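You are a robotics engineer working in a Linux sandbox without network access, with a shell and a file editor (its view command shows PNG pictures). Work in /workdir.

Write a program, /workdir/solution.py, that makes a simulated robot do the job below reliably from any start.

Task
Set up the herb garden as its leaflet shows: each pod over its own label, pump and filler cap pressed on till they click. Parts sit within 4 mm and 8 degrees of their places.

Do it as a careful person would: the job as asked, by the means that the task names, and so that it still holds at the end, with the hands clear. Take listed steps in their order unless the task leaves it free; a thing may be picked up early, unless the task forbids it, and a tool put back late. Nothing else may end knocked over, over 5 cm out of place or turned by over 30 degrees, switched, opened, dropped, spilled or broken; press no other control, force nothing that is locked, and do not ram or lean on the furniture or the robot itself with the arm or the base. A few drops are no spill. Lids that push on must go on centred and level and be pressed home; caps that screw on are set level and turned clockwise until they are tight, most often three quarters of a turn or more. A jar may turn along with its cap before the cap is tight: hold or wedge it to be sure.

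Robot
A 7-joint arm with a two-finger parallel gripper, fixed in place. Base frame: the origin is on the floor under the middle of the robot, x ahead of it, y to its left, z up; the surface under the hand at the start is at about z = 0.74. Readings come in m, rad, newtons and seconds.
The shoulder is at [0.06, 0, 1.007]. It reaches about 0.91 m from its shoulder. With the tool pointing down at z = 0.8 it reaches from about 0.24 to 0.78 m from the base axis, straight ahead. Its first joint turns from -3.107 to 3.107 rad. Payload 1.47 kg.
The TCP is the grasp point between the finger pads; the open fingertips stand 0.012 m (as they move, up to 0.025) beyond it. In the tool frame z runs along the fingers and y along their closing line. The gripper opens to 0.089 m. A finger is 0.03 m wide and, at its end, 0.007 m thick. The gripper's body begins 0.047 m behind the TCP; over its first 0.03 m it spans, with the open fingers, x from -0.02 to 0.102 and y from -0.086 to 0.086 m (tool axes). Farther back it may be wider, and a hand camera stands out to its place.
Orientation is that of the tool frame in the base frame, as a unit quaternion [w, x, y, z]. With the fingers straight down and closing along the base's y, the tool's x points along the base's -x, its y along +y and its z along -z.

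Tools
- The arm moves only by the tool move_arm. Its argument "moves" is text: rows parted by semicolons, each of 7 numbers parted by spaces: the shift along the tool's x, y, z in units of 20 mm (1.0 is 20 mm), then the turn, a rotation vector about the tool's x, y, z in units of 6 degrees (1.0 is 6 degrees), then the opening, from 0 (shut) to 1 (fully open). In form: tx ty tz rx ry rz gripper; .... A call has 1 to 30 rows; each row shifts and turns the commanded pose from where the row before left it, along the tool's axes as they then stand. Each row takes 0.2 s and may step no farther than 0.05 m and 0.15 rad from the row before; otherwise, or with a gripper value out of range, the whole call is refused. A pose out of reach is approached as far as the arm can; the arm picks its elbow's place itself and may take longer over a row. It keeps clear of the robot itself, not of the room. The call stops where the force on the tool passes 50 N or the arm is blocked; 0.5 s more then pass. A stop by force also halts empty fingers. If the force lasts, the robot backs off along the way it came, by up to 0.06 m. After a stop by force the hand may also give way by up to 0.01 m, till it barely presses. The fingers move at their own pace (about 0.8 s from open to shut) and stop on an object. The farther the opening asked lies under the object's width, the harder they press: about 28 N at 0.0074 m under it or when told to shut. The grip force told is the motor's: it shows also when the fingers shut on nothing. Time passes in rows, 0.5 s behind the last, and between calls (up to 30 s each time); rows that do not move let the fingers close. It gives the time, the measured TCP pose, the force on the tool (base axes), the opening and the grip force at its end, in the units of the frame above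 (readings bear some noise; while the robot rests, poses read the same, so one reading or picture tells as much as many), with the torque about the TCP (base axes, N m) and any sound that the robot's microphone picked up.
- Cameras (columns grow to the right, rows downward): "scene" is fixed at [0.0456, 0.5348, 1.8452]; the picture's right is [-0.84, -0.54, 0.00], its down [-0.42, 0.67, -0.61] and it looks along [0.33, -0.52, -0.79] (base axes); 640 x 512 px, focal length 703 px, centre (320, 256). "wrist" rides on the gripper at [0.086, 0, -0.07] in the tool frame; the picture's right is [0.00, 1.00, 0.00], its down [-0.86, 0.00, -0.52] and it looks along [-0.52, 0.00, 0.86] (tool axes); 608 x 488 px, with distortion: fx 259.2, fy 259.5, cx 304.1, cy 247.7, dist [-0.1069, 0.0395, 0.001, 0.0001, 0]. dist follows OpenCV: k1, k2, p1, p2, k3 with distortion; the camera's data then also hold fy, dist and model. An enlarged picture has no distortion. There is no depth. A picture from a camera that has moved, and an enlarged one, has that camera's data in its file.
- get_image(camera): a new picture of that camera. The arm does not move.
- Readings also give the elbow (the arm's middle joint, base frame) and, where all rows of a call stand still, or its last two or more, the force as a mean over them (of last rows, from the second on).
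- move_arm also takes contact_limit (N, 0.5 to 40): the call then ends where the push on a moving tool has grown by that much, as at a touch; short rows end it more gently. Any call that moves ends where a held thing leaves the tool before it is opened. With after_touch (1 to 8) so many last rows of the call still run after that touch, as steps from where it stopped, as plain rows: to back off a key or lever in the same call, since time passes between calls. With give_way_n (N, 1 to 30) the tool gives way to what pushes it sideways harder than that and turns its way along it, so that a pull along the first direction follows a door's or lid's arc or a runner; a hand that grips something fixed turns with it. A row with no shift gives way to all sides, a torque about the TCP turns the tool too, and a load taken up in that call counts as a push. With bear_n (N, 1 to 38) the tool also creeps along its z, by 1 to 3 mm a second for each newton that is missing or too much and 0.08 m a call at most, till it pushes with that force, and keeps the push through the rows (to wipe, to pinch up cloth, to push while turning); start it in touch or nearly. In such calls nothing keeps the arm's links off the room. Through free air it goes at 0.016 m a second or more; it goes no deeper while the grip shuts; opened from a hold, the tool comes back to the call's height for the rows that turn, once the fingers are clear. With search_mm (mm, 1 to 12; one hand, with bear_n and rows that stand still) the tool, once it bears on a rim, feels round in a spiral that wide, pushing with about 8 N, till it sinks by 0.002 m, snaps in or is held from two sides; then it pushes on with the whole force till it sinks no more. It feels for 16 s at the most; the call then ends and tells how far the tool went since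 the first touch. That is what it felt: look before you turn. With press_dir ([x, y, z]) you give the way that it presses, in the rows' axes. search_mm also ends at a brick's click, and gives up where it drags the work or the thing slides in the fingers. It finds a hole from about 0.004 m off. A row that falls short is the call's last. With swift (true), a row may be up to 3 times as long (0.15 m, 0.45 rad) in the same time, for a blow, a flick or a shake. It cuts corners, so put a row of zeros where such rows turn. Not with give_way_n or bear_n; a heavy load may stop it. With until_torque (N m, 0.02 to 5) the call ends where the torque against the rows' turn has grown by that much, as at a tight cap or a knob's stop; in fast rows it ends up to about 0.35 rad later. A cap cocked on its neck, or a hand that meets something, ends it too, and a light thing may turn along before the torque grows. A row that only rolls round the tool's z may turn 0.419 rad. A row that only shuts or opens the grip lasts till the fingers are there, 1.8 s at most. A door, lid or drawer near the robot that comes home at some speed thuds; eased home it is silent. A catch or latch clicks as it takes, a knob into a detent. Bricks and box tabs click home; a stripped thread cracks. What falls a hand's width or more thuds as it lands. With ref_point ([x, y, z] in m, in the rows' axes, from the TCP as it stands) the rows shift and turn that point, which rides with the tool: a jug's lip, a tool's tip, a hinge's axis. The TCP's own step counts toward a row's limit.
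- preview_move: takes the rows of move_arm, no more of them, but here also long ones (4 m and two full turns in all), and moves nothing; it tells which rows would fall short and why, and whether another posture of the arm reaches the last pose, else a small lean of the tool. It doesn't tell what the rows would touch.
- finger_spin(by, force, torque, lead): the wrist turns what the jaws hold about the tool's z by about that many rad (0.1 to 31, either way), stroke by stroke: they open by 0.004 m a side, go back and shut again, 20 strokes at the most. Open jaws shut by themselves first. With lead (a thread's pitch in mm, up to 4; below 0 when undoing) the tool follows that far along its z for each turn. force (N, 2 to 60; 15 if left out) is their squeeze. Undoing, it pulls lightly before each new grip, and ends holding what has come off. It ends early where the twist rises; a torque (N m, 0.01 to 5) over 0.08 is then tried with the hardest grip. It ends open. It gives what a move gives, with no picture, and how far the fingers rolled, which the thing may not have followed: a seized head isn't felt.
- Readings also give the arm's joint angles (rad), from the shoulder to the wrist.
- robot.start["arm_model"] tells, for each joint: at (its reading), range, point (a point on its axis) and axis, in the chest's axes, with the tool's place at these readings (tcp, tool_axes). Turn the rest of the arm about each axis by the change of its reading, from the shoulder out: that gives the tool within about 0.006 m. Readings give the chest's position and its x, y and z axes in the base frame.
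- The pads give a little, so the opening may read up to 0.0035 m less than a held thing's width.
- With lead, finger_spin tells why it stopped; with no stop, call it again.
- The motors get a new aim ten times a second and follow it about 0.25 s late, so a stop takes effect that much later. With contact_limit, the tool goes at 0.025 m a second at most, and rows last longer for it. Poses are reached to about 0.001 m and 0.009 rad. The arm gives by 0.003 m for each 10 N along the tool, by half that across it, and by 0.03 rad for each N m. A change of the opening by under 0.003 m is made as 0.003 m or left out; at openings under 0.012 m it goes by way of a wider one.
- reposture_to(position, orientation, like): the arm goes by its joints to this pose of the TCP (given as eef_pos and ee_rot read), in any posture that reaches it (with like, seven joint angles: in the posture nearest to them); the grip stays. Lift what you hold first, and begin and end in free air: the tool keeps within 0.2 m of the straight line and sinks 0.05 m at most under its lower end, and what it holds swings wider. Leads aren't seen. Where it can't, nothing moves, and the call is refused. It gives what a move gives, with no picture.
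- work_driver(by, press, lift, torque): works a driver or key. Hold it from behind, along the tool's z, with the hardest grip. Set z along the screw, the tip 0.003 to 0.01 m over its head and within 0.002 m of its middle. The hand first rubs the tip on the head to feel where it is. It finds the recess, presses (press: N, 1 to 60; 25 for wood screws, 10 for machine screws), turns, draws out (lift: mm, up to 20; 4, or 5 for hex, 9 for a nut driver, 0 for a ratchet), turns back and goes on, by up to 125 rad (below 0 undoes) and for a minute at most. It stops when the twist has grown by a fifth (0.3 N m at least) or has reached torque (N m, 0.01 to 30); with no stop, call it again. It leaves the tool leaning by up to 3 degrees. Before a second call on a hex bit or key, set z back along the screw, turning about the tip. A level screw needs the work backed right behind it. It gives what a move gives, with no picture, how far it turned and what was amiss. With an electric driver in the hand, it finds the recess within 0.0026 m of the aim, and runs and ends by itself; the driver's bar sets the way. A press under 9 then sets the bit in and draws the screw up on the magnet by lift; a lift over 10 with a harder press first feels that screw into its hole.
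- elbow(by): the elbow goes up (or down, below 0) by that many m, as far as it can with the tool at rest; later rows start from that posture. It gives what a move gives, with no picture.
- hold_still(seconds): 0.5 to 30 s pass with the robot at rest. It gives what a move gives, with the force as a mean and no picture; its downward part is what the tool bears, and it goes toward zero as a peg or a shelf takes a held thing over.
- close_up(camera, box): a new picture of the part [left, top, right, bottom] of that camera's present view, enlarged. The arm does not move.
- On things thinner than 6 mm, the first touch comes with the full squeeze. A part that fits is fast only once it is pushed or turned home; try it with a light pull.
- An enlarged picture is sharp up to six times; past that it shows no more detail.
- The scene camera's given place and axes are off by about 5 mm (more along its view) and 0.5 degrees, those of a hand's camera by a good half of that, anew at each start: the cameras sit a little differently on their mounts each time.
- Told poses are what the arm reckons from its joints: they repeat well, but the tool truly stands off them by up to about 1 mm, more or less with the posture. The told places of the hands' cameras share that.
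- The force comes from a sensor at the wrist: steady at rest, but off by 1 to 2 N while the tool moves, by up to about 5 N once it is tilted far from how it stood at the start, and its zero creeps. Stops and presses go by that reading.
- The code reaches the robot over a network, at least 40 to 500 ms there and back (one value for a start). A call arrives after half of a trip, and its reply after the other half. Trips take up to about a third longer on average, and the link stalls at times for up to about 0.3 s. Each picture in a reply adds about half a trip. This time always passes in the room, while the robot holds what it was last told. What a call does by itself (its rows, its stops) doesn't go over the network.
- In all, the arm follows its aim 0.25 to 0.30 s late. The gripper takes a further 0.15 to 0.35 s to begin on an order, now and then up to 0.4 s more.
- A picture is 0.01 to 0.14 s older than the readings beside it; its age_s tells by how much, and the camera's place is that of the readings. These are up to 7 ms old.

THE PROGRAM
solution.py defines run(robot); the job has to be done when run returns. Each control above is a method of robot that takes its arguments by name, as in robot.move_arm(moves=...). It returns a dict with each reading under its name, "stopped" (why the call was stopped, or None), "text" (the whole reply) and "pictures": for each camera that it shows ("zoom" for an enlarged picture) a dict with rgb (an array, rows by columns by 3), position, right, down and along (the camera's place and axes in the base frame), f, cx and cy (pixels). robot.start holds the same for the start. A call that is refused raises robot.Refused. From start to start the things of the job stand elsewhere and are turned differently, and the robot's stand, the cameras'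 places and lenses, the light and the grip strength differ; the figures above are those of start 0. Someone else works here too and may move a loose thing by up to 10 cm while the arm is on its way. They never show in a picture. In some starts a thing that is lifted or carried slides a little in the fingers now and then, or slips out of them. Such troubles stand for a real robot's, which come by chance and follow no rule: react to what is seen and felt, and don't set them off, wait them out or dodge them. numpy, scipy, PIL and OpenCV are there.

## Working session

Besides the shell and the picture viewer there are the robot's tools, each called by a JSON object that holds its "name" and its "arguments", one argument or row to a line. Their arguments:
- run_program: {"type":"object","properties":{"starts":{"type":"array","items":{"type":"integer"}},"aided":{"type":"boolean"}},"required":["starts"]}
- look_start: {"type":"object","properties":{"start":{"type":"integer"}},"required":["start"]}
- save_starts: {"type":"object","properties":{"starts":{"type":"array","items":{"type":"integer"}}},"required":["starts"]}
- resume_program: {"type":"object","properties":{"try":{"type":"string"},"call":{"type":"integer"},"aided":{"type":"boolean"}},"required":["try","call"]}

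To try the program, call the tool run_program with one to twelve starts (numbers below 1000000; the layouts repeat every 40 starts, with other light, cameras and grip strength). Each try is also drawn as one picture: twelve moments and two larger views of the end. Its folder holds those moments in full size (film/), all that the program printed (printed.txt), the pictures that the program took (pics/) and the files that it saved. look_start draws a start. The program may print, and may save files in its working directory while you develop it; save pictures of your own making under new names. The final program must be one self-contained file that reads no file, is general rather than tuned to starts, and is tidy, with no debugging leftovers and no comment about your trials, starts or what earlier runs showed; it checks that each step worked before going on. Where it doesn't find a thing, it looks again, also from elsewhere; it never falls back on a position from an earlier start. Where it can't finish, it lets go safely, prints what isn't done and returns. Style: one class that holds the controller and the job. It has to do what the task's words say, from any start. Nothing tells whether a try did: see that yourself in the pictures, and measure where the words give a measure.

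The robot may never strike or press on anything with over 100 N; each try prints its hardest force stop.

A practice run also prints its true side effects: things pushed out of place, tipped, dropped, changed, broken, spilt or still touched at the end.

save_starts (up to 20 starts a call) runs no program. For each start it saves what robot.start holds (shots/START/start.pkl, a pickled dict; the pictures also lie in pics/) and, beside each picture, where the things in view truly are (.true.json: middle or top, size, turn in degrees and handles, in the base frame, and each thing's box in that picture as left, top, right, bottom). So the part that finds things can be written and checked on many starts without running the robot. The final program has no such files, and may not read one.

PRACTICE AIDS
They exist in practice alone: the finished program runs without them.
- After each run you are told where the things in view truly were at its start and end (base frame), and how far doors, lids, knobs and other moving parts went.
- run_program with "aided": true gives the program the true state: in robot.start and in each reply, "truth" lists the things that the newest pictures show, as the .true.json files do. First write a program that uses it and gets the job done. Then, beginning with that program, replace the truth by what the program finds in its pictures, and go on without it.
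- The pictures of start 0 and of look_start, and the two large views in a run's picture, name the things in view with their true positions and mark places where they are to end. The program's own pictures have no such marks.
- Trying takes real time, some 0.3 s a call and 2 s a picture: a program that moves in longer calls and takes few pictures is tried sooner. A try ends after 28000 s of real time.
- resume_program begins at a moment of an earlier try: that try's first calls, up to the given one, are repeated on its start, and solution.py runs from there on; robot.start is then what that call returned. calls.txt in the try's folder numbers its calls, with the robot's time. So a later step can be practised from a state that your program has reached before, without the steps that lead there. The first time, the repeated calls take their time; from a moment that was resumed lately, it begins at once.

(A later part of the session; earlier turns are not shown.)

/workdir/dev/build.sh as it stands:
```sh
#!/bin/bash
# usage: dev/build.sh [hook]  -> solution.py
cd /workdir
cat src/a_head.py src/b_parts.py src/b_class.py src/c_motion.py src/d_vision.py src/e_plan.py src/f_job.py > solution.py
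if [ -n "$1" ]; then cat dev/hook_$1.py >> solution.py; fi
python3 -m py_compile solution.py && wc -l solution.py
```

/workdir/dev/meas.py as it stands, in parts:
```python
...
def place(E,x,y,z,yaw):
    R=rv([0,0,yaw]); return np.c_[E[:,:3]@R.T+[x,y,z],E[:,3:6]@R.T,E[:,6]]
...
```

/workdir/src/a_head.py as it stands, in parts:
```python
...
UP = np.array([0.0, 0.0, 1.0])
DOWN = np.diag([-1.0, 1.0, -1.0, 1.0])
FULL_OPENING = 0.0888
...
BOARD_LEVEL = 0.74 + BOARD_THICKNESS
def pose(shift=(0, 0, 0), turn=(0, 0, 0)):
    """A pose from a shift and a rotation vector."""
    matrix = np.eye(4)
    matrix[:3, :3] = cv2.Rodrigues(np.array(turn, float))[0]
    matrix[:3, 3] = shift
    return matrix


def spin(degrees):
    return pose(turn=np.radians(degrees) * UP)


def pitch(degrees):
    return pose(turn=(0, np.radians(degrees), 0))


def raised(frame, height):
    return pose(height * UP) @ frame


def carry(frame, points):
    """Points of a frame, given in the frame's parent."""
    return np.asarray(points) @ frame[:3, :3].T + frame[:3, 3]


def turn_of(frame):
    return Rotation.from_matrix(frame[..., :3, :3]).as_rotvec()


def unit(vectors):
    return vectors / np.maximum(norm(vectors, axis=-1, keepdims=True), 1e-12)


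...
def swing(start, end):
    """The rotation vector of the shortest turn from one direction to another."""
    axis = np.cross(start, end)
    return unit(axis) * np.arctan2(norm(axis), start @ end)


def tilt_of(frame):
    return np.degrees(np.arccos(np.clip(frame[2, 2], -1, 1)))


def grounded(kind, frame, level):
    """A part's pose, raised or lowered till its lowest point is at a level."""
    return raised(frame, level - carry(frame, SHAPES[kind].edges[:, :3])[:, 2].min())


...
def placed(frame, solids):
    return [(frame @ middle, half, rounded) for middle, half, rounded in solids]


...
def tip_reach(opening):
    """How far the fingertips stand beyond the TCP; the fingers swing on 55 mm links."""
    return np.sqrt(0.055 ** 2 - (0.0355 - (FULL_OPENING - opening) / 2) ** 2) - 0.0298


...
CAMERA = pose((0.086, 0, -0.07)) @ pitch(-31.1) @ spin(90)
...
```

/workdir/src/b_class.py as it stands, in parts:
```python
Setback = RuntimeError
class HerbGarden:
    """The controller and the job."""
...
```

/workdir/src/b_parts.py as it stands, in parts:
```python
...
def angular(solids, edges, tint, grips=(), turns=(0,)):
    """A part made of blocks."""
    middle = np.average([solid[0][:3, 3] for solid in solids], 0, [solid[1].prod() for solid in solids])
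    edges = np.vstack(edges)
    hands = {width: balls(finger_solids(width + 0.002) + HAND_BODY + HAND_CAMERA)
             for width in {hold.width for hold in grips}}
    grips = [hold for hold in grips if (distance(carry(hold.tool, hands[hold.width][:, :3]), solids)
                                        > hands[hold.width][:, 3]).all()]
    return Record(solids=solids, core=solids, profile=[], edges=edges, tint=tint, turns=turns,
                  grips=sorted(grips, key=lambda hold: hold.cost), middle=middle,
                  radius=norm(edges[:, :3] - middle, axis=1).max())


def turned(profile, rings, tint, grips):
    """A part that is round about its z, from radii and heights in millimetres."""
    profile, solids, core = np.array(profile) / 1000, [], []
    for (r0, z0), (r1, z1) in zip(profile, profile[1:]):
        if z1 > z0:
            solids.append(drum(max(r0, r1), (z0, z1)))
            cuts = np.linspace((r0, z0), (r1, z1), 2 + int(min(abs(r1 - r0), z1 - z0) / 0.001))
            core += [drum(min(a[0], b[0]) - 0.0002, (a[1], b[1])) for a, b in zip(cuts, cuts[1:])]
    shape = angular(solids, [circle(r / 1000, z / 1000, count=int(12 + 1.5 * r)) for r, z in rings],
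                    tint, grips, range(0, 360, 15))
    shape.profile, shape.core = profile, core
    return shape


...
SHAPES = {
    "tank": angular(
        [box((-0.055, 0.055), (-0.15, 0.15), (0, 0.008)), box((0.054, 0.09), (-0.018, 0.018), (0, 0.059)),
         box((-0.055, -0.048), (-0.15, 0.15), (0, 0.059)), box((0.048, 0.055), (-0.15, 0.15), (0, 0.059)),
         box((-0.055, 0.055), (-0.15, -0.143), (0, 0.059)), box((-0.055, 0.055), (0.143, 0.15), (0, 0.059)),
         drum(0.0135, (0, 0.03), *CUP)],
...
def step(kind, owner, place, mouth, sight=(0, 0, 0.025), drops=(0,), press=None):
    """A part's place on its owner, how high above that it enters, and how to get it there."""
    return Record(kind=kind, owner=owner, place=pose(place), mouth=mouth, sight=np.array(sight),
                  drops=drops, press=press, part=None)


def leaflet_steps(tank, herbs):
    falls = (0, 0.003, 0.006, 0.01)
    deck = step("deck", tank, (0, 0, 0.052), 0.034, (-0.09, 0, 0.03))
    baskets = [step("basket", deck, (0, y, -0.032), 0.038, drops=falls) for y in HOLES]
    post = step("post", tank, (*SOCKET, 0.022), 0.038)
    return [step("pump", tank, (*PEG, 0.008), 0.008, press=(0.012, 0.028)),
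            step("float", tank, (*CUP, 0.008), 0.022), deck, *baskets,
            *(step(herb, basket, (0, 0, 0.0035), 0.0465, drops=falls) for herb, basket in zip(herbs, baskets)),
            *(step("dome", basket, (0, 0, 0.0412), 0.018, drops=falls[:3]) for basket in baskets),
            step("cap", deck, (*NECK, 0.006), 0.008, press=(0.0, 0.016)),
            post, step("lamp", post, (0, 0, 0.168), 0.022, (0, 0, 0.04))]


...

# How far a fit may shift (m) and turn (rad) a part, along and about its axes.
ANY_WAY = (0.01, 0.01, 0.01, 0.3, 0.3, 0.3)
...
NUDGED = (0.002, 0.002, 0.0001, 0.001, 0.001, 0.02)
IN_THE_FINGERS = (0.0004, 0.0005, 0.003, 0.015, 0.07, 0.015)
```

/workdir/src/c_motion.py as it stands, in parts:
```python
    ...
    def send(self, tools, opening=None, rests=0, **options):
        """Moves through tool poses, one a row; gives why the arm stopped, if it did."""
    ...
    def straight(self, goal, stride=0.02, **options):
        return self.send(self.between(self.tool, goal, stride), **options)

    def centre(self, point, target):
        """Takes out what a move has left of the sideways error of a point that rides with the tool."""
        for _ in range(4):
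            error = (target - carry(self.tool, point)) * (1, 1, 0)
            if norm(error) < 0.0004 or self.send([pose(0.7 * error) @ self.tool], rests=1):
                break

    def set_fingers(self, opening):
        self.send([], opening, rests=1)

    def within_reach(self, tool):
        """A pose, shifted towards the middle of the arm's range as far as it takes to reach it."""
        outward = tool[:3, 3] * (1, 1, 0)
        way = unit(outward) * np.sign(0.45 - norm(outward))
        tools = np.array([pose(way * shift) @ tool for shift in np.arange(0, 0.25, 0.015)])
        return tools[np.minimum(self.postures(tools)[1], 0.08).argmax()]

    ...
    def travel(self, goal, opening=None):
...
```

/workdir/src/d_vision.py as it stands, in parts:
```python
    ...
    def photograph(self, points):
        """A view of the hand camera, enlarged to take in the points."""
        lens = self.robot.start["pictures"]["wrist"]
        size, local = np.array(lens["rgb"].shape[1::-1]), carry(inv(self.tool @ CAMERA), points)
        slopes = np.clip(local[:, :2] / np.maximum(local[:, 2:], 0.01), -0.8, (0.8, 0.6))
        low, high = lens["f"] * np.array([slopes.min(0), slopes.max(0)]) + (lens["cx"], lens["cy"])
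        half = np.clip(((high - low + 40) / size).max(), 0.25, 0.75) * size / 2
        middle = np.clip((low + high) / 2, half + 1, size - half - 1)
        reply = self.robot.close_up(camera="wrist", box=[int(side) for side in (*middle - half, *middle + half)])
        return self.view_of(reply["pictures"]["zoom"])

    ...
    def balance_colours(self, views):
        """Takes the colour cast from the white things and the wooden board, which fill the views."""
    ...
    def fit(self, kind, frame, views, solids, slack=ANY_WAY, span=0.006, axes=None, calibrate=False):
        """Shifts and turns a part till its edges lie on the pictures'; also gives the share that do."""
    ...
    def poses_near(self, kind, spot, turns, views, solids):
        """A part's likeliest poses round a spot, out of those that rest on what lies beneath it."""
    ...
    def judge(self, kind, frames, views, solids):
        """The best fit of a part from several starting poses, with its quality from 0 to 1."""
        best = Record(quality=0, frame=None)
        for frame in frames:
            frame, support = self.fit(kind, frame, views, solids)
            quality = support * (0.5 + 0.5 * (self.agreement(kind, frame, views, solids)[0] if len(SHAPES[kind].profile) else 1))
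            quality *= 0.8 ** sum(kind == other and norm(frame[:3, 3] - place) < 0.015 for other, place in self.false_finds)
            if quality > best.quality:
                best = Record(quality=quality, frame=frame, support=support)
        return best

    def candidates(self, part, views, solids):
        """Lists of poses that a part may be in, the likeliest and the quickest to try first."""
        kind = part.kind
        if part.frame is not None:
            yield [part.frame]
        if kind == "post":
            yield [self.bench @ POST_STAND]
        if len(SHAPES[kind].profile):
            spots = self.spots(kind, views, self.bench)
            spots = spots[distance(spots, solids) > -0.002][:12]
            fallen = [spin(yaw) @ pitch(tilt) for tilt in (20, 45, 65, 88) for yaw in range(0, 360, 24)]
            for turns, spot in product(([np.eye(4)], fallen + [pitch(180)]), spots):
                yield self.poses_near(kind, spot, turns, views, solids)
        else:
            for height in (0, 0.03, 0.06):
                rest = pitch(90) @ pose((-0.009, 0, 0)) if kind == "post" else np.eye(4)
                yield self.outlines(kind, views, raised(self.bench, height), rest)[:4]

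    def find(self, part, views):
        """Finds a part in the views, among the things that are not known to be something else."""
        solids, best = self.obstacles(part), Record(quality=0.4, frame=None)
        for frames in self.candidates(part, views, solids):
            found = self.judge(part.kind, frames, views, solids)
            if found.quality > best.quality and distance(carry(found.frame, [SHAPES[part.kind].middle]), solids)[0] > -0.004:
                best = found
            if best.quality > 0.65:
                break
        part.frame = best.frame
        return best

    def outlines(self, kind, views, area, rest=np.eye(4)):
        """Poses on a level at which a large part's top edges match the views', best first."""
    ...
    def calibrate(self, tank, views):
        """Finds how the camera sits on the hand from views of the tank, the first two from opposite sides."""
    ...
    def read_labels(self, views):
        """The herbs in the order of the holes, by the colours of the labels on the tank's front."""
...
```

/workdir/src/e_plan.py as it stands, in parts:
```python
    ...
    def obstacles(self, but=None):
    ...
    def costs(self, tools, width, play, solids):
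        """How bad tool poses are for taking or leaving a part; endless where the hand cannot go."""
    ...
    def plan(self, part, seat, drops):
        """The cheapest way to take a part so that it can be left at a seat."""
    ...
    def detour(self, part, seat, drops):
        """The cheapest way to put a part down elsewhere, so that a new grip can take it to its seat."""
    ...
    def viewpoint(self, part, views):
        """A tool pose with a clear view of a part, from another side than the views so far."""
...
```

```bash
cd /workdir; cat > src/f_job.py <<'E'

    # ---- Looking round ----

    def look_down(self, area, eye, aim, heading):
        """A wide view from high above, given the camera's place and its aim on a level."""
        ray = unit(np.array([*aim, 0]) - (*eye, 0.39))
        tool = area @ pose((*eye, 0.39), swing(-UP, ray)) @ spin(heading) @ pitch(16) @ DOWN @ pose(-CAMERA[:3, 3])
        self.travel(self.within_reach(tool), FULL_OPENING)
        return self.photograph(carry(self.tool @ CAMERA, [(-0.6, -0.8, 1), (0.6, 0.2, 1)]))

    def find_tank(self):
        for x, y in ((0.53, -0.17), (0.5, 0.1), (0.42, -0.42), (0.4, 0.35), (0.53, -0.1)):
            area = pose((x, y, BOARD_LEVEL))
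            views = [self.look_down(area, (-0.05, 0), (0, 0), 90)]
            frame = self.outlines("tank", views, area)[0]
            if self.judge("tank", [frame], views, []).quality > 0.6:
                self.bench = self.tank.frame = frame
                return
        raise Setback("the tank is not to be seen")

    def sweep(self):
        """Wide views of the whole bench; the first two show its middle from opposite sides."""
        views = [self.look_down(self.bench, (x, way * y), (-0.05, 1.1 * way * y), heading)
                 for x, way, heading in ((-0.15, 1, 90), (0.03, -1, 270)) for y in (-0.3, -0.15, 0, 0.15, 0.3)]
        return sorted(views, key=lambda view: abs(carry(inv(self.bench), view.told[:3, 3])[1]))

    def get_bearings(self):
        """Finds the tank, calibrates the camera on it, and finds the parts and the labels."""
        self.find_tank()
        wide, near = self.sweep(), []
        self.balance_colours(wide)
        for x, heading in ((-0.05, 315), (0, 225), (0, 135), (-0.05, 45)):
            self.travel(self.within_reach(self.bench @ pose((x, 0, 0.14)) @ spin(heading) @ DOWN))
            near.append(self.photograph(self.outline_of(self.tank)))
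        frame, support = self.calibrate(self.bench, wide + near)
        if support < 0.6:
            raise Setback("the camera cannot be calibrated")
        self.bench = self.tank.frame = frame
        self.survey(wide)
        return self.read_labels(wide + near)

    def survey(self, views):
        """Finds every part that is not yet in its place."""
        loose = [(part, part.frame) for part in self.parts if not part.seated]
        for part, _ in loose:
            part.frame = None
        for part, last_seen in loose:
            part.frame = last_seen
            self.find(part, views)

    @staticmethod
    def outline_of(part):
        return carry(part.frame, SHAPES[part.kind].edges[:, :3])

    def inspect(self, part):
        """Measures a part from close by and from two sides."""
        views = []
        for _ in range(2):
            self.travel(self.viewpoint(part, views))
            views.append(self.photograph(self.outline_of(part)[:, None] + 0.02 * np.r_[np.eye(3), -np.eye(3)]))
        solids = self.obstacles(part)
        found = self.judge(part.kind, [part.frame], views, solids)
        if found.quality < 0.65 and SHAPES[part.kind].round:
            spot = carry(part.frame, SHAPES[part.kind].middle)
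            frames = [frame for turns in ([np.eye(4)], FALLEN) for frame in self.poses_near(part.kind, spot, turns, views, solids)]
            found = max(found, self.judge(part.kind, frames, views, solids), key=lambda option: option.quality)
        if found.quality < 0.4:
            self.false_finds.append((part.kind, part.frame[:3, 3]))
            raise Setback(f"the {part.kind} is not where it was")
        part.frame = found.frame
        return views

    def seat_of(self, step, views=()):
        """A step's place, after the views have shown how far the light tank has been shoved."""
        owner = step.owner.part
        if views:
            frame, support = self.fit(owner.kind, owner.frame, views, self.obstacles(owner) + self.load(), NUDGED, 0.004)
            shift = frame @ inv(owner.frame)
            for part in self.parts:
                if part.seated and support > 0.5:
                    part.frame = shift @ part.frame
        return owner.frame @ step.place

    def load(self):
        return [] if self.held is None else placed(self.tool @ self.in_hand, SHAPES[self.held.kind].solids)

    # ---- Handling ----

    def take(self, part, way):
        shape = SHAPES[part.kind]
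        self.travel(way.tool @ pose(-0.05 * UP), way.hold.width + 0.01)
        view = self.photograph(self.outline_of(part))
        frame, support = self.fit(part.kind, part.frame, [view], self.obstacles(part), NUDGED, 0.002,
                                  pose(carry(part.frame, way.hold.point)))
        if support < 0.45:
            raise Setback(f"the {part.kind} has moved")
        tool, part.frame = frame @ inv(part.frame) @ way.tool, frame
        if self.straight(tool, contact_limit=5, rests=1):
            raise Setback(f"the hand met something by the {part.kind}")
        self.set_fingers(way.hold.width - (0.004 if shape.round else 0.008))
        self.held, self.hold, self.taken_at = part, way.hold, self.tool
        self.in_hand = inv(self.tool) @ frame
        self.in_hand[1, 3] -= carry(self.in_hand, way.hold.point)[1]
        if self.squeeze < 3 or abs(self.width - way.hold.width + 0.001) > 0.003:
            raise Setback(f"the fingers missed the {part.kind}")
        if self.straight(raised(self.tool, 0.04)):
            raise Setback(f"the {part.kind} did not come up")

    def check_grip(self, view):
        """Measures how the held part sits in the fingers now."""
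        pivot = pose(carry(self.in_hand, self.hold.point))
        best = 0, None
        for sink, swivel in ((0, 0), (0.005, 0), (-0.005, 0), (0, 14), (0, -14), (0, 30), (0, -30)):
            axes = self.tool @ pose(sink * UP) @ pivot @ pitch(swivel)
            frame, support = self.fit(self.held.kind, axes @ inv(pivot) @ self.in_hand, [view], [], IN_THE_FINGERS, 0.004, axes)
            if support > best[0] + 0.03:
                best = support, frame
            if best[0] > 0.7:
                break
        if best[0] < 0.4:
            raise Setback(f"the {self.held.kind} is not held as it should be")
        self.in_hand = inv(self.tool) @ best[1]

    def nearest_turn(self, kind, frame, to):
        """Of the poses in which a part looks the same, the one that is turned least from another."""
        return max((frame @ spin(turn) for turn in SHAPES[kind].turns), key=lambda option: np.trace(option.T[:3, :3] @ to[:3, :3]))

    def insert(self, part, step):
        """Lowers the held part into its place; where it catches, lifts it, looks again and feels beside."""
        shape = SHAPES[part.kind]
        for nudge in ((0, 0), (0, 0), (1.5, 0), (-1.5, 0), (0, 1.2), (0, -1.2), (3, 0), (-3, 0)):
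            seat = self.seat_of(step)
            way = self.way(part, self.hold, seat, step.drops, self.in_hand)
            if way.cost == np.inf:
                raise Setback(f"the {part.kind} cannot be put in with this grip")
            self.travel(pose(seat[:3, :3] @ step.sight) @ raised(way.tool, step.mouth))
            around = self.outline_of(step.owner.part)
            around = around[norm(around - raised(seat, step.mouth)[:3, 3], axis=1) < shape.radius + 0.05]
            view = self.photograph(np.vstack([around, carry(self.tool @ self.in_hand, shape.edges[:, :3])]))
            self.check_grip(view)
            seat = self.nearest_turn(part.kind, self.seat_of(step, [view]), self.tool @ self.in_hand)
            seat = pose(np.array([*nudge, 0]) / 1000 @ self.tool[:3, :3].T * (1, 1, 0)) @ seat
            self.straight(raised(seat, step.mouth + 0.005) @ inv(self.in_hand), rests=1)
            self.centre(self.in_hand[:3, 3], seat[:3, 3])
            way_down = (self.tool @ self.in_hand)[2, 3] - seat[2, 3] - (way.drop or -0.005)
            stopped = self.straight(raised(self.tool, -way_down), 0.003, contact_limit=4)
            part.frame = self.tool @ self.in_hand
            if self.squeeze < 3 or part.frame[2, 3] - seat[2, 3] < way.drop + step.catch:
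                part.frame = seat
                return self.release()
            self.straight(raised(self.tool, 0.03))
        raise Setback(f"the {part.kind} does not go in")

    def release(self):
        self.set_fingers(self.hold.width + 0.006)
        self.held = None
        self.straight(self.tool @ pose(-0.05 * UP))

    def put_down(self, tool):
        self.travel(raised(tool, 0.03))
        self.straight(raised(tool, -0.002), 0.003, contact_limit=4)
        self.held.frame = self.tool @ self.in_hand
        self.release()

    def press(self, part, step):
        """Presses a part home with the fingertips till it clicks."""
        opening, top = step.press
        tools = np.array([pose(carry(part.frame, top * UP) + tip_reach(opening) * UP) @ spin(yaw) @ DOWN
                          for yaw in range(0, 360, 15)])
        tool = tools[self.costs(tools, opening, 0, self.obstacles(part)).argmin()]
        self.travel(raised(tool, 0.012), opening)
        rest = self.force
        self.straight(raised(tool, -0.003), 0.003, contact_limit=3)
        for _ in range(12):
            push = self.force - rest
            if self.clicked or push[2] > 45 or self.send([pose((*push[:2] * 0.00015, -0.0015)) @ self.tool], rests=1):
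                break
        self.straight(raised(self.tool, 0.05))

    def let_go(self):
        """Puts back what the hand still holds, and draws the hand clear."""
        if self.held is not None and self.squeeze > 3:
            try:
                return self.put_down(self.taken_at)
            except Setback:
                pass
        if self.held is not None:
            self.held.frame = grounded(self.held.kind, self.tool @ self.in_hand, BOARD_LEVEL)
            return self.release()
        self.straight(self.within_reach(self.tool @ pose(-0.03 * UP)))

    # ---- The job ----

    def sits(self, part, seat):
        error = inv(seat) @ self.nearest_turn(part.kind, part.frame, seat)
        return (norm(error[:2, 3]) < 0.004 and abs(error[2, 3]) < 0.003 and tilt_of(error) < 7
                and (SHAPES[part.kind].round or abs(turn_of(error)[2]) < 0.12))

    def advance(self, step):
        """Does the next thing that a step needs; tells whether the step is done."""
        seat = self.seat_of(step)
        part = min((part for part in self.parts if part.kind == step.kind and not part.seated and part.frame is not None),
                   key=lambda part: norm(part.frame[:3, 3] - seat[:3, 3]), default=None)
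        if part is None:
            raise Setback(f"no {step.kind} is to be seen")
        if not (step.press and self.clicked):
            views = self.inspect(part)
            if norm(part.frame[:3, 3] - seat[:3, 3]) < 0.02:
                seat = self.seat_of(step, views)
            if step.press and any(self.sits(part, raised(seat, proud)) for proud in (0, 0.003)):
                self.press(part, step)
                return False
        if self.clicked if step.press else self.sits(part, seat):
            part.frame, part.seated, step.part = seat, True, part
            return True
        way = self.plan(part, seat, step.drops)
        if way.cost > 9:
            way = min(way, self.detour(part, seat, step.drops), key=lambda option: option.cost * (1 if option is way else 0.6))
        if way.cost == np.inf:
            raise Setback(f"the hand cannot get at the {step.kind}")
        self.take(part, way)
        if hasattr(way, "stage"):
            self.put_down(way.stage @ way.hold.tool @ pose() if False else self.way(part, way.hold, way.stage, (0,), self.in_hand).tool)
        else:
            self.insert(part, step)
        return False

    def complete(self, step):
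        self.clicked = False
        for _ in range(12):
            try:
                if self.advance(step):
                    return
            except Setback as trouble:
                print(f"Looking again: {trouble}.")
                self.let_go()
                self.survey(self.sweep())
        raise Setback(f"the {step.kind} could not be put in its place")

    def run(self):
        try:
            herbs = self.get_bearings()
            for step in leaflet_steps(Record(part=self.tank), herbs):
                self.complete(step)
            print("The herb garden is set up.")
        except (Setback, self.robot.Refused) as trouble:
            left = [part.kind for part in self.parts if not part.seated]
            print(f"Stopped: {trouble}. Not in place: {', '.join(left)}.")
            self.let_go()
        self.straight(self.within_reach(raised(self.tool, 0.05)))


def run(robot):
    HerbGarden(robot).run()
E
python3 - <<'E'
p='/workdir/src/f_job.py'; s=open(p).read()
s=s.replace("way.stage @ way.hold.tool @ pose() if False else ","")
open(p,'w').write(s)
p='/workdir/src/b_parts.py'; s=open(p).read()
s=s.replace("profile=[], edges","profile=[], round=False, edges").replace("shape.profile, shape.core = profile, core","shape.profile, shape.core, shape.round = profile, core, True")
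s=s.replace("drops=drops, press=press, part=None)","drops=drops, press=press, catch=0.006 if press else min(0.01, 0.6 * mouth), part=None)")
s=s.replace('''deck = step("deck", tank, (0, 0, 0.052), 0.034, (-0.09, 0, 0.03))''','''deck = step("deck", tank, (0, 0, 0.052), 0.034, (-0.09, 0, 0.03))
    deck.catch = 0.0045''')
s=s.replace('''# How far a fit may shift''','''FALLEN = [spin(yaw) @ pitch(tilt) for tilt in (20, 45, 65, 88) for yaw in range(0, 360, 24)] + [pitch(180)]

# How far a fit may shift''')
open(p,'w').write(s)
p='/workdir/src/d_vision.py'; s=open(p).read()
s=s.replace("carry(inv(self.tool @ CAMERA), points)\n","carry(inv(self.tool @ CAMERA), points).reshape(-1, 3)\n")
s=s.replace("if len(SHAPES[kind].profile):","if SHAPES[kind].round:").replace("if len(SHAPES[kind].profile) else 1","if SHAPES[kind].round else 1")
s=s.replace('''            fallen = [spin(yaw) @ pitch(tilt) for tilt in (20, 45, 65, 88) for yaw in range(0, 360, 24)]
''','').replace("fallen + [pitch(180)]","FALLEN")
s=s.replace('''            quality *= 0.8 ** sum(''','''            quality *= np.interp(tilt_of(frame), (8, 20, 100, 150), (1, 0.95, 0.95, 0.8))
            quality *= 0.8 ** sum(''')
s=s.replace('''            if best.quality > 0.65:
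                break
        part.frame''','''            if best.quality > (0.45 if part.kind == "post" else 0.6):
                break
        part.frame''')
open(p,'w').write(s)
E
cat > dev/hook_log.py <<'E'


# ======== dev hook ========
exec(r'''
import pickle,time,traceback
KIND={'level float':'float','planter deck':'deck','grow basket':'basket','basil pod':'basil','sage pod':'sage','dill pod':'dill','sprouting dome':'dome','lamp post':'post','grow lamp':'lamp','water pump':'pump','filler cap':'cap','planter tank':'tank'}
HH={'pump':.036,'float':.078,'deck':.026,'basket':.05,'dome':.031,'cap':.016,'post':.19,'lamp':.028,'tank':.06}
def centre_of(kind,frame): return carry(frame,[{'lamp':-.039,'tank':.0175}.get(kind,0),0,HH.get(kind,.055)/2])
def run(robot):
    np.set_printoptions(suppress=True,linewidth=200)
    L=open('log.txt','w'); S=Record(truth=robot.start.get('truth') or [],last=robot.start,meta=[],stack=[],t0=time.time(),n=0)
    def log(*a): print(*a,file=L,flush=True)
    def err(kind,frame,axes=np.eye(4)):
        if frame is None: return 'NONE'
        T=[t for t in S.truth if KIND.get(t['name'])==kind]; c=centre_of(kind,frame)
        if not T: return f't{tilt_of(frame):.1f}'
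        t=min(T,key=lambda t:norm(c-t['centre'])); y=''
        if kind in('deck','lamp','tank','post'): y=f" yaw{(np.degrees(np.arctan2(frame[1,0],frame[0,0]))-t['yaw']-90+45)%90-45:.1f}"
        return f"e{((c-t['centre'])@axes[:3,:3]*1e3).round(1)} t{tilt_of(frame):.1f}/{t['tilt']}{y}"
    class R:
        Refused=robot.Refused; start=robot.start
        def __getattr__(s,name):
            def call(**k):
                r=getattr(robot,name)(**k); S.n+=1
                if r.get('truth'): S.truth=r['truth']
                if name=='move_arm': S.last=r
                if r.get('heard'): log('      HEARD',r['heard'],'call',S.n)
                if r.get('stopped'): log('      stop:',r['stopped'][:70],r['wrist_force'],'call',S.n,S.stack[-1:])
                return r
            return call
    j=HerbGarden(R())
    def wrap_(name,after):
        f=getattr(j,name)
        def g(*a,**k):
            S.stack.append(name)
            try: r=f(*a,**k)
            except Setback as e:
                if name=='advance' or name=='get_bearings': log('  !!SETBACK',e,'call',S.n)
                raise
            finally: S.stack.pop()
            after(r,*a,**k); return r
        setattr(j,name,g)
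    def fitted(r,kind,*a,**k): S.fit=r; S.fits=getattr(S,'fits',[])[-8:]+[round(r[1],2)]
    def judged(r,*a,**k): S.judged=getattr(S,'judged',[])[-1:]+[r]
    def shot(v,*a):
        S.meta.append(dict(call=S.n,tag='/'.join(S.stack),tool=j.tool.copy(),w=j.width,truth=S.truth,held=j.held and j.held.kind,in_hand=j.in_hand,hold=j.hold and vars(j.hold),correction=j.correction,balance=j.balance,bench=j.bench,parts=[dict(vars(p)) for p in j.parts]))
    wrap_('fit',fitted); wrap_('judge',judged); wrap_('photograph',shot)
    wrap_('calibrate',lambda r,*a: log('calib',round(r[1],2),(j.correction[:3,3]*1e3).round(1),np.degrees(turn_of(j.correction)).round(2),r[0][:3,3].round(4)))
    def found(r,part,views):
        keep=S.truth; S.truth=sum([m['truth'] for m in S.meta[-14:]],[]); log('  find',part.kind,f'q{r.quality:.2f}',err(part.kind,part.frame)); S.truth=keep
    wrap_('find',found)
    wrap_('get_bearings',lambda r: log('labels',r,f'{time.time()-S.t0:.0f}s'))
    wrap_('inspect',lambda r,p: log('  inspect',p.kind,f'q{S.judged[-1].quality:.2f} s{getattr(S.judged[-1],"support",0):.2f}',err(p.kind,p.frame),'call',S.n))
    wrap_('plan',lambda r,*a: log('  plan',round(r.cost,1),r.cost<np.inf and (round(r.hold.cost,2),round(tilt_of(r.tool@DOWN)))))
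    wrap_('detour',lambda r,*a: log('  detour',round(r.cost,1),r.cost<np.inf and (round(r.hold.cost,2),round(tilt_of(r.tool@DOWN)),round(tilt_of(r.stage)))))
    wrap_('take',lambda r,p,w: log('  took s',S.fits[-1],'w',j.width,j.squeeze,'call',S.n))
    wrap_('check_grip',lambda r,v: log('  grip s',S.fits[-1],err(j.held.kind,j.tool@j.in_hand,j.tool),'vs plan',(carry(j.in_hand,j.hold.point)-carry(inv(j.hold.tool),j.hold.point)).round(4)*1e3,np.degrees(swing(inv(j.hold.tool)[:3,2],j.in_hand[:3,2])).round(1)))
    wrap_('seat_of',lambda r,st,views=(): views and log('  owner s',S.fits[-1],err(st.owner.part.kind,st.owner.part.frame)))
    def moved(r,goal,stride=.02,**k):
        if stride==.003 and j.held is not None and S.stack[-1]=='insert': log('  down to',round(((j.tool@j.in_hand)[2,3]-j.seat_of(S.step)[2,3])*1e3,1),'F',j.force.round(1))
    wrap_('straight',moved)
    for name in ('insert','press','let_go','sweep','put_down','advance'): wrap_(name,lambda *a:None)
    comp=j.complete
    def complete(st): S.step=st; log('==',st.kind,'call',S.n,f"sim {S.last['time_s']:.0f}s real {time.time()-S.t0:.0f}s"); comp(st)
    j.complete=complete
    try: j.run()
    except Exception: log(traceback.format_exc()); print('CRASH')
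    finally:
        log('end call',S.n,f'{time.time()-S.t0:.0f}s'); pickle.dump(dict(meta=S.meta,start={k:v for k,v in robot.start.items()}),open('meta.pkl','wb'))
''')
E
dev/build.sh log
```

```text
1210 solution.py
```

{"name": "run_program", "arguments": {
  "starts": [15],
  "aided": true
}}

```text
start 15: the program ran to its end; ended at 1219 s after 476 calls; force stops 0; side effects: none; picture: runs/016_start15/film.png
truly, at the start (base frame, m): level float middle [0.318, -0.53, 0.787], turned -33.0 degrees; planter deck middle [0.283, -0.17, 0.761], turned -90.0 degrees; grow basket middle [0.242, 0.151, 0.773], turned 145.0 degrees; basil pod middle [0.639, 0.1, 0.767], turned 62.0 degrees; sprouting dome middle [0.268, 0.065, 0.764], turned -90.0 degrees; grow basket middle [0.353, 0.15, 0.773], turned -90.0 degrees; sage pod middle [0.542, 0.011, 0.775], turned 160.0 degrees; sprouting dome middle [0.353, 0.065, 0.764], turned -90.0 degrees; grow basket middle [0.438, 0.15, 0.773], turned -90.0 degrees; dill pod middle [0.502, 0.151, 0.775], turned -161.0 degrees; sprouting dome middle [0.427, 0.076, 0.764], turned -74.0 degrees; lamp post middle [0.358, -0.37, 0.843], turned -90.0 degrees; grow lamp middle [0.504, -0.446, 0.762], turned -169.0 degrees; water pump middle [0.261, -0.347, 0.766], turned -176.0 degrees; filler cap middle [0.316, -0.402, 0.756], turned -101.0 degrees; planter tank middle [0.475, -0.17, 0.778], turned -90.0 degrees
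truly, at the end (base frame, m): level float middle [0.484, -0.286, 0.795], turned 75.0 degrees; planter deck middle [0.458, -0.169, 0.813], turned -90.0 degrees; grow basket middle [0.459, -0.214, 0.793], turned 87.0 degrees; basil pod middle [0.459, -0.076, 0.799], turned -101.0 degrees; sprouting dome middle [0.459, -0.215, 0.825], turned 0.0 degrees; grow basket middle [0.458, -0.144, 0.793], turned -30.0 degrees; sage pod middle [0.457, -0.144, 0.799], turned -30.0 degrees; sprouting dome middle [0.458, -0.145, 0.825], turned 150.0 degrees; grow basket middle [0.459, -0.075, 0.793], turned 157.0 degrees; dill pod middle [0.46, -0.215, 0.799], turned 170.0 degrees; sprouting dome middle [0.459, -0.075, 0.825], turned 166.0 degrees; lamp post middle [0.529, -0.17, 0.865], turned 0.0 degrees; grow lamp middle [0.489, -0.171, 0.951], turned -90.0 degrees; filler cap middle [0.438, -0.281, 0.814], turned 78.0 degrees; planter tank middle [0.476, -0.17, 0.778], turned -90.0 degrees; garden kit board middle [0.398, -0.17, 0.756], turned -90.0 degrees
Looking again: the float did not come up.
The herb garden is set up.
```

```bash
cd /workdir; cat runs/016_start15/log.txt | cut -c1-150
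```

```text
calib 0.91 [ 0.6  2.2 -2.2] [-0.12 -0.27 -0.2 ] [ 0.4581 -0.1705  0.748 ]
  find post q0.72 e[ 0.9 -1.7  0.6] t0.9/0 yaw0.2
  find deck q0.97 e[-0.2 -0.4 -0.9] t0.1/0 yaw-0.0
  find lamp q0.86 e[ 0.6 -0.8 -1.8] t0.5/0 yaw0.5
  find cap q0.70 e[-0.4 -0.7  0.5] t2.7/0
  find float q0.82 e[-0.2 -0.8 -2.2] t1.6/0
  find basil q0.71 e[ 0.3 -1.  -0.1] t2.7/0
  find sage q0.64 e[-0.5 -0.7  0.4] t1.8/0
  find dill q0.59 e[-0.5 -0.8  0.4] t1.4/0
  find dome q0.62 e[-0.2 -0.6 -1.6] t1.0/0
  find dome q0.64 e[-0.3 -0.7 -1.4] t0.4/0
  find dome q0.66 e[-0.3 -0.8 -1. ] t0.6/0
  find basket q0.74 e[-0.1 -0.8 -0.2] t0.6/0
  find basket q0.72 e[-0.1 -0.8 -0.2] t0.7/0
  find basket q0.65 e[-0.3 -0.8 -0.4] t0.5/0
  find pump q0.57 e[-0.4 -1.  -2.3] t0.7/0
labels ['basil', 'sage', 'dill'] 78s
== pump call 31 sim 68s real 78s
  inspect pump q0.56 s0.94 e[-0.3 -0.4 -0.8] t0.3/0 call 36
  plan 0.0 (0.0, 0)
  took s 0.72 w 0.0293 17.9 call 41
  grip s 0.82 e[-0.7  0.7  1.2] t3.1/0 vs plan [-0.2  0.   0.4] [ 0.1 -3.5 -0. ]
  owner s 0.86 e[ 0.  -0.6  0. ] t0.0/0 yaw0.1
      stop: stopped in row 5: the force on the tool changed by as much as was aske [0.1, -0.3, -0.5] call 49 ['straight']
  down to 5.7 F [ 0.1 -0.3 -0.5]
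  inspect pump q0.57 s0.74 e[-0.4 -0.6 -0.1] t0.6/0 call 55
  owner s 0.86 e[-0.3 -0.9  0. ] t0.0/0 yaw0.2
      stop: stopped in row 5: the force on the tool changed by as much as was aske [0.1, 0.3, 0.7] call 58 ['straight']
      HEARD snap call 64
== float call 65 sim 181s real 157s
  inspect float q0.83 s0.89 e[-0.2 -0.6 -1.1] t0.2/0 call 69
  plan 0.0 (0.0, 0)
  took s 0.81 w 0.0059 27.6 call 74
  grip s 0.89 e[-0.6 -0.1  1.5] t0.8/0 vs plan [ 0.2  0.2 -0.6] [ 0.1 -0.6 -0. ]
  owner s 0.87 e[-0.5 -0.7  0. ] t0.0/0 yaw0.0
      stop: stopped in row 11: the force on the tool changed by as much as was ask [0.4, 0.0, 0.9] call 83 ['straight']
  down to -1.1 F [0.4 0.  0.9]
  inspect float q0.73 s0.79 e[-0.7 -0.8 -3.5] t0.5/0 call 90
  owner s 0.8 e[-0.3 -0.7  0. ] t0.0/0 yaw-0.1
  plan 0.0 (0.0, 0)
  took s 0.7 w 0.0059 27.6 call 95
  grip s 0.9 e[-0.5  0.3  1.6] t1.8/1 vs plan [-0.2  0.  -1. ] [-0.1 -1.6  0. ]
  owner s 0.9 e[-0.5 -0.7  0. ] t0.0/0 yaw0.0
      stop: stopped in row 11: the force on the tool changed by as much as was ask [0.3, 0.2, 0.8] call 99 ['straight']
  down to -2.0 F [0.3 0.2 0.8]
  inspect float q0.75 s0.81 e[-0.8 -1.6 -3.4] t0.9/0 call 106
  owner s 0.81 e[-0.4 -0.8  0. ] t0.0/0 yaw-0.1
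  plan 0.0 (0.0, 1)
  took s 0.69 w 0.0059 26.8 call 111
  grip s 0.91 e[0.1 0.4 2.5] t1.0/0 vs plan [-0.2  0.3 -1.9] [ 0.3 -1.  -0. ]
  owner s 0.91 e[-0.3 -0.4  0. ] t0.0/0 yaw-0.2
      stop: stopped in row 11: the force on the tool changed by as much as was ask [0.1, 0.3, 1.0] call 119 ['straight']
  down to -2.2 F [0.1 0.3 1. ]
  inspect float q0.76 s0.82 e[-0.4  0.5 -4.1] t1.2/0 call 125
  owner s 0.82 e[-0.6 -0.4  0. ] t0.0/0 yaw-0.0
  plan 0.0 (0.0, 1)
      stop: stopped in row 3: the held thing left the tool; the commanded pose is  [0.7, 0.1, 0.3] call 131 ['straight']
  !!SETBACK the float did not come up call 131
  find post q0.85 e[ 1.3 -3.7  0.5] t2.0/0 yaw0.3
  find deck q0.95 e[-0.2 -0.5 -0.6] t0.2/0 yaw-0.1
  find lamp q0.91 e[ 0.3 -0.8 -1.8] t0.2/0 yaw0.6
  find cap q0.68 e[-0.5 -0.7  0.5] t1.6/0
  find float q0.42 e[-0.3  9.5 17.6] t17.0/0
  find basil q0.70 e[ 0.5 -1.  -0.3] t2.6/0
  find sage q0.63 e[-0.4 -0.7  0.6] t2.0/0
  find dill q0.58 e[-0.1 -0.7  0.2] t1.0/0
  find dome q0.63 e[ 0.  -0.5 -1.5] t0.6/0
  find dome q0.66 e[-0.1 -0.8 -1.4] t0.4/0
  find dome q0.65 e[-0.1 -1.  -1.6] t0.6/0
  find basket q0.75 e[ 0.1 -0.8 -0.4] t0.7/0
  find basket q0.72 e[ 0.1 -0.9 -0.4] t0.7/0
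  find basket q0.65 e[-0.2 -0.7 -1. ] t0.6/0
  inspect float q0.56 s0.69 e[ 0.  -0.2  3. ] t3.3/0 call 160
  owner s 0.83 e[-0.4 -0.5  0. ] t0.0/0 yaw0.0
== deck call 160 sim 430s real 339s
  inspect deck q0.95 s0.95 e[-0.2 -0.  -0.3] t0.1/0 yaw-0.0 call 165
  plan 1.7 (0.6, 0)
  took s 0.94 w 0.0068 28.0 call 170
  grip s 0.95 e[0.2 0.6 0.2] t0.3/0 yaw0.0 vs plan [-0.2 -0.2 -0.2] [ 0.  0. -0.]
  owner s 0.95 t0.0
      stop: stopped in row 15: the force on the tool changed by as much as was ask [0.0, -0.2, 0.8] call 174 ['straight']
  down to -0.2 F [ 0.  -0.2  0.8]
  inspect deck q0.92 s0.92 e[-0.  -0.4 -0.3] t2.3/0 yaw0.1 call 180
  owner s 0.97 e[-0.5 -0.7  0. ] t0.0/0 yaw-0.0
== basket call 180 sim 485s real 378s
  inspect basket q0.78 s0.94 e[-0.  -0.5  0.3] t0.6/0 call 184
  plan 0.4 (0.0, 1)
  took s 0.94 w 0.0407 16.7 call 190
  grip s 0.86 e[ 0.1 -0.7 -0.6] t0.7/0 vs plan [-0.7 -0.4 -0.7] [0.5 0.7 0. ]
  owner s 0.85 e[-0.3 -0.3  0. ] t0.0/0 yaw-0.1
  down to 3.3 F [0.  0.1 0.4]
  inspect basket q0.76 s0.91 e[-0.4 -0.4  0.2] t0.2/0 call 201
  owner s 0.88 e[-0.2  0.4  0.1] t0.0/0 yaw-0.1
== basket call 201 sim 545s real 426s
  inspect basket q0.74 s0.91 e[ 0.1 -0.8  0.1] t0.7/0 call 205
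  plan 0.4 (0.0, 1)
  took s 0.86 w 0.0407 16.3 call 211
  grip s 0.89 e[ 0.1 -0.5  0.3] t1.2/1 vs plan [ 0.4 -0.1  0.3] [0.1 0.7 0. ]
  owner s 0.85 e[-0.2 -0.   0.1] t0.0/0 yaw0.1
  down to 2.2 F [0.1 0.1 0.3]
  inspect basket q0.76 s0.92 e[ 0.3 -1.   0.2] t0.2/0 call 224
  owner s 0.79 e[0.1 0.3 0.1] t0.0/0 yaw0.2
== basket call 224 sim 608s real 479s
  inspect basket q0.73 s0.93 e[ 0.2 -0.6  0.1] t0.9/0 call 228
  plan 1.5 (0.0, 1)
  took s 0.9 w 0.0405 18.6 call 233
  grip s 0.82 e[-0.7  1.   1. ] t0.4/1 vs plan [0.4 0.4 1.3] [-0.3 -0.2  0. ]
  owner s 0.87 e[ 0.1 -0.1  0.1] t0.0/0 yaw0.1
  down to 3.6 F [ 0.2 -0.1  0.2]
  inspect basket q0.78 s0.94 e[-0.1 -0.8  0.1] t0.3/0 call 247
  owner s 0.88 e[-0.3 -0.2  0. ] t0.0/0 yaw0.4
== basil call 247 sim 661s real 526s
  inspect basil q0.65 s0.87 e[ 0.3 -1.   0.3] t1.5/0 call 251
  plan 0.9 (0.0, 1)
  took s 0.83 w 0.0297 18.4 call 256
  grip s 0.79 e[-0.3 -0.6  0.2] t0.6/2 vs plan [-0.2 -0.6 -1.2] [-0.3  0.2  0. ]
  owner s 0.95 e[-0.8 -0.8  0. ] t0.0/0
  down to 10.4 F [ 0.4 -0.2  0.4]
  inspect basil q0.27 s0.48 e[-0.9 -0.9  0.7] t0.8/0 call 272
  owner s 0.92 e[-0.4 -1.1  0. ] t0.0/0
== sage call 272 sim 726s real 576s
  inspect sage q0.65 s0.83 e[-0.3 -1.1  0.4] t1.4/0 call 276
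  plan 0.9 (0.0, 1)
  took s 0.85 w 0.0293 18.1 call 281
  grip s 0.77 e[ 0.5  0.7 -1.1] t0.4/1 vs plan [ 0.3  0.4 -0.6] [-0.4 -0.3  0. ]
  owner s 0.95 e[ 0.1 -1.   0. ] t0.0/0
  down to 9.5 F [ 0.2 -0.1  0.4]
  inspect sage q0.41 s0.58 e[ 0.2 -0.1  0.4] t0.7/0 call 292
  owner s 0.93 e[ 0.1 -0.9  0. ] t0.0/0
== dill call 292 sim 777s real 613s
  inspect dill q0.60 s0.85 e[ 0.5 -1.   0.2] t1.4/0 call 296
  plan 0.9 (0.0, 1)
  took s 0.81 w 0.0297 18.0 call 301
  grip s 0.86 e[ 0.8 -0.8 -0.2] t2.0/1 vs plan [-0.1 -0.3 -1. ] [-0.6  2.1  0. ]
  owner s 0.95 e[-0.5 -1.   0.1] t0.0/0
  down to 10.7 F [ 0.4 -0.2  0.5]
  inspect dill q0.32 s0.56 e[-0.6 -1.2  0.8] t1.1/0 call 311
  owner s 0.94 e[-0.3 -1.   0.1] t0.0/0
== dome call 311 sim 830s real 655s
  inspect dome q0.74 s0.87 e[ 0.1 -0.7 -1. ] t0.8/0 call 315
  plan 0.7 (0.0, 1)
  took s 0.8 w 0.0469 12.0 call 320
  grip s 0.77 e[-0.4  0.6  0.7] t1.0/1 vs plan [-0.7  0.3  0.6] [-0.1  1.2  0. ]
  owner s 0.95 e[-0.4 -0.9  0. ] t0.0/0
      stop: stopped in row 8: the force on the tool changed by as much as was aske [0.6, 0.1, 0.9] call 328 ['straight']
  down to 7.4 F [0.6 0.1 0.9]
  inspect dome q0.51 s0.85 e[ 0.3 -0.8 -0.9] t0.7/0 call 334
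  owner s 0.84 e[-0.2 -0.7  0. ] t0.0/0
== dome call 334 sim 884s real 706s
  inspect dome q0.72 s0.85 e[ 0.2 -0.6 -1.1] t0.4/0 call 338
  plan 1.0 (0.0, 0)
  took s 0.78 w 0.046 6.7 call 343
  grip s 0.89 e[ 0.  -0.2  1.5] t0.3/0 vs plan [-0.5  0.1  1.3] [ 0.1 -0.1 -0. ]
  owner s 0.95 e[ 0.  -1.   0.1] t0.0/0
      stop: stopped in row 10: the force on the tool changed by as much as was ask [0.6, -0.4, 0.6] call 351 ['straight']
  down to -1.7 F [ 0.6 -0.4  0.6]
  inspect dome q0.54 s0.86 e[-0.1 -0.2 -0.6] t1.3/0 call 357
  owner s 0.79 e[0.5 0.  0.1] t0.0/0
== dome call 357 sim 936s real 759s
  inspect dome q0.73 s0.83 e[ 0.2 -0.3 -1. ] t0.7/0 call 361
  plan 1.7 (0.59, 15)
  took s 0.75 w 0.0455 8.9 call 366
  grip s 0.74 e[ 0.1 -0.5  1. ] t0.3/1 vs plan [ 0.4 -0.3  0.1] [-0.1  0.2  0. ]
  owner s 0.92 e[-0.4 -0.7  0.1] t0.0/0
      stop: stopped in row 10: the force on the tool changed by as much as was ask [0.1, -0.1, 1.0] call 371 ['straight']
  down to -0.9 F [ 0.1 -0.1  1. ]
  inspect dome q0.23 s0.38 e[-0.4 -0.7 -1. ] t1.6/0 call 377
  owner s 0.92 e[-0.2 -0.4  0.1] t0.0/0
== cap call 377 sim 986s real 811s
  inspect cap q0.84 s0.92 e[-0.4 -0.5  0.4] t0.1/0 call 382
  plan 2.2 (0.59, 15)
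  took s 0.88 w 0.0312 17.0 call 387
  grip s 0.88 e[ 0.3  0.3 -0.4] t0.2/0 vs plan [-0.5  0.1 -1.1] [-0.1  0.1  0. ]
  owner s 0.84 e[0.1 0.2 0.1] t0.0/0 yaw0.1
      stop: stopped in row 6: the force on the tool changed by as much as was aske [0.3, -0.1, 1.4] call 392 ['straight']
  down to 2.5 F [ 0.3 -0.1  1.4]
  inspect cap q0.80 s0.88 e[-0.6 -0.5  0.5] t0.4/0 call 398
  owner s 0.7 e[ 0.2 -0.2  0.1] t0.0/0 yaw0.3
      stop: stopped in row 6: the force on the tool changed by as much as was aske [0.2, 0.0, 1.5] call 400 ['straight']
      HEARD snap call 407
== post call 408 sim 1066s real 897s
  inspect post q0.88 s0.88 e[ 1.1 -0.3  0.2] t0.9/0 yaw1.1 call 412
  plan 0.0 (0.0, 1)
  took s 0.8 w 0.018 19.5 call 418
  grip s 0.81 e[-1.2  0.2  0.3] t0.3/1 yaw0.2 vs plan [ 0.2 -0.1  0.3] [-0.1  0.2  0. ]
  owner s 0.92 e[-0.4 -0.3  0.1] t0.0/0 yaw-0.0
      stop: stopped in row 4: the force on the tool changed by as much as was aske [0.0, 0.2, 0.7] call 424 ['straight']
  down to 37.8 F [0.  0.2 0.7]
  grip s 0.81 e[-1.8  0.5  0.7] t0.1/1 yaw-0.0 vs plan [ 0.3 -0.1  0.5] [-0.1 -0.1  0. ]
  owner s 0.93 e[-0.4 -0.5  0.1] t0.0/0 yaw-0.0
      stop: stopped in row 4: the force on the tool changed by as much as was aske [0.0, -0.4, 1.0] call 433 ['straight']
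  down to 37.4 F [ 0.  -0.4  1. ]
  grip s 0.81 e[-0.6 -0.2  0.5] t0.6/1 yaw-0.2 vs plan [ 0.3  0.  -0.1] [-0.   0.3  0. ]
  owner s 0.9 e[-0.4 -0.2  0.1] t0.0/0 yaw0.0
      stop: stopped in row 4: the force on the tool changed by as much as was aske [0.2, 0.1, 1.0] call 442 ['straight']
  down to 37.9 F [0.2 0.1 1. ]
  grip s 0.81 e[-1.4 -0.3  0.2] t0.2/0 yaw0.2 vs plan [0.4 0.2 0.4] [ 0.1 -0.1 -0. ]
  owner s 0.94 e[-0.6 -0.6  0.1] t0.0/0 yaw-0.0
      stop: stopped in row 16: the force on the tool changed by as much as was ask [0.3, -0.2, 0.8] call 449 ['straight']
  down to -0.3 F [ 0.3 -0.2  0.8]
  inspect post q0.81 s0.81 e[ 1.6 -0.5  1.6] t0.4/0 yaw-0.2 call 455
  owner s 0.9 t0.0
== lamp call 455 sim 1165s real 985s
  inspect lamp q0.93 s0.93 e[ 0.  -1.4 -1.5] t0.4/0 yaw0.5 call 459
  plan 0.9 (0.0, 0)
  took s 0.91 w 0.024 27.5 call 465
  grip s 0.78 e[-0.1  0.7  0.3] t0.5/0 yaw0.1 vs plan [-0.9  0.4 -0.2] [-0.1 -0.8  0. ]
  owner s 0.55 e[ 0.4 -0.6  0.1] t0.0/0 yaw-0.1
      stop: stopped in row 11: the force on the tool changed by as much as was ask [0.1, -0.2, 0.7] call 469 ['straight']
  down to -0.8 F [ 0.1 -0.2  0.7]
  inspect lamp q0.68 s0.68 e[ 0.1 -0.2 -1.7] t3.7/3 yaw-0.0 call 475
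  owner s 0.0 e[ 1.4 -0.6  0.1] t0.0/1 yaw-0.1
end call 476 1028s
```

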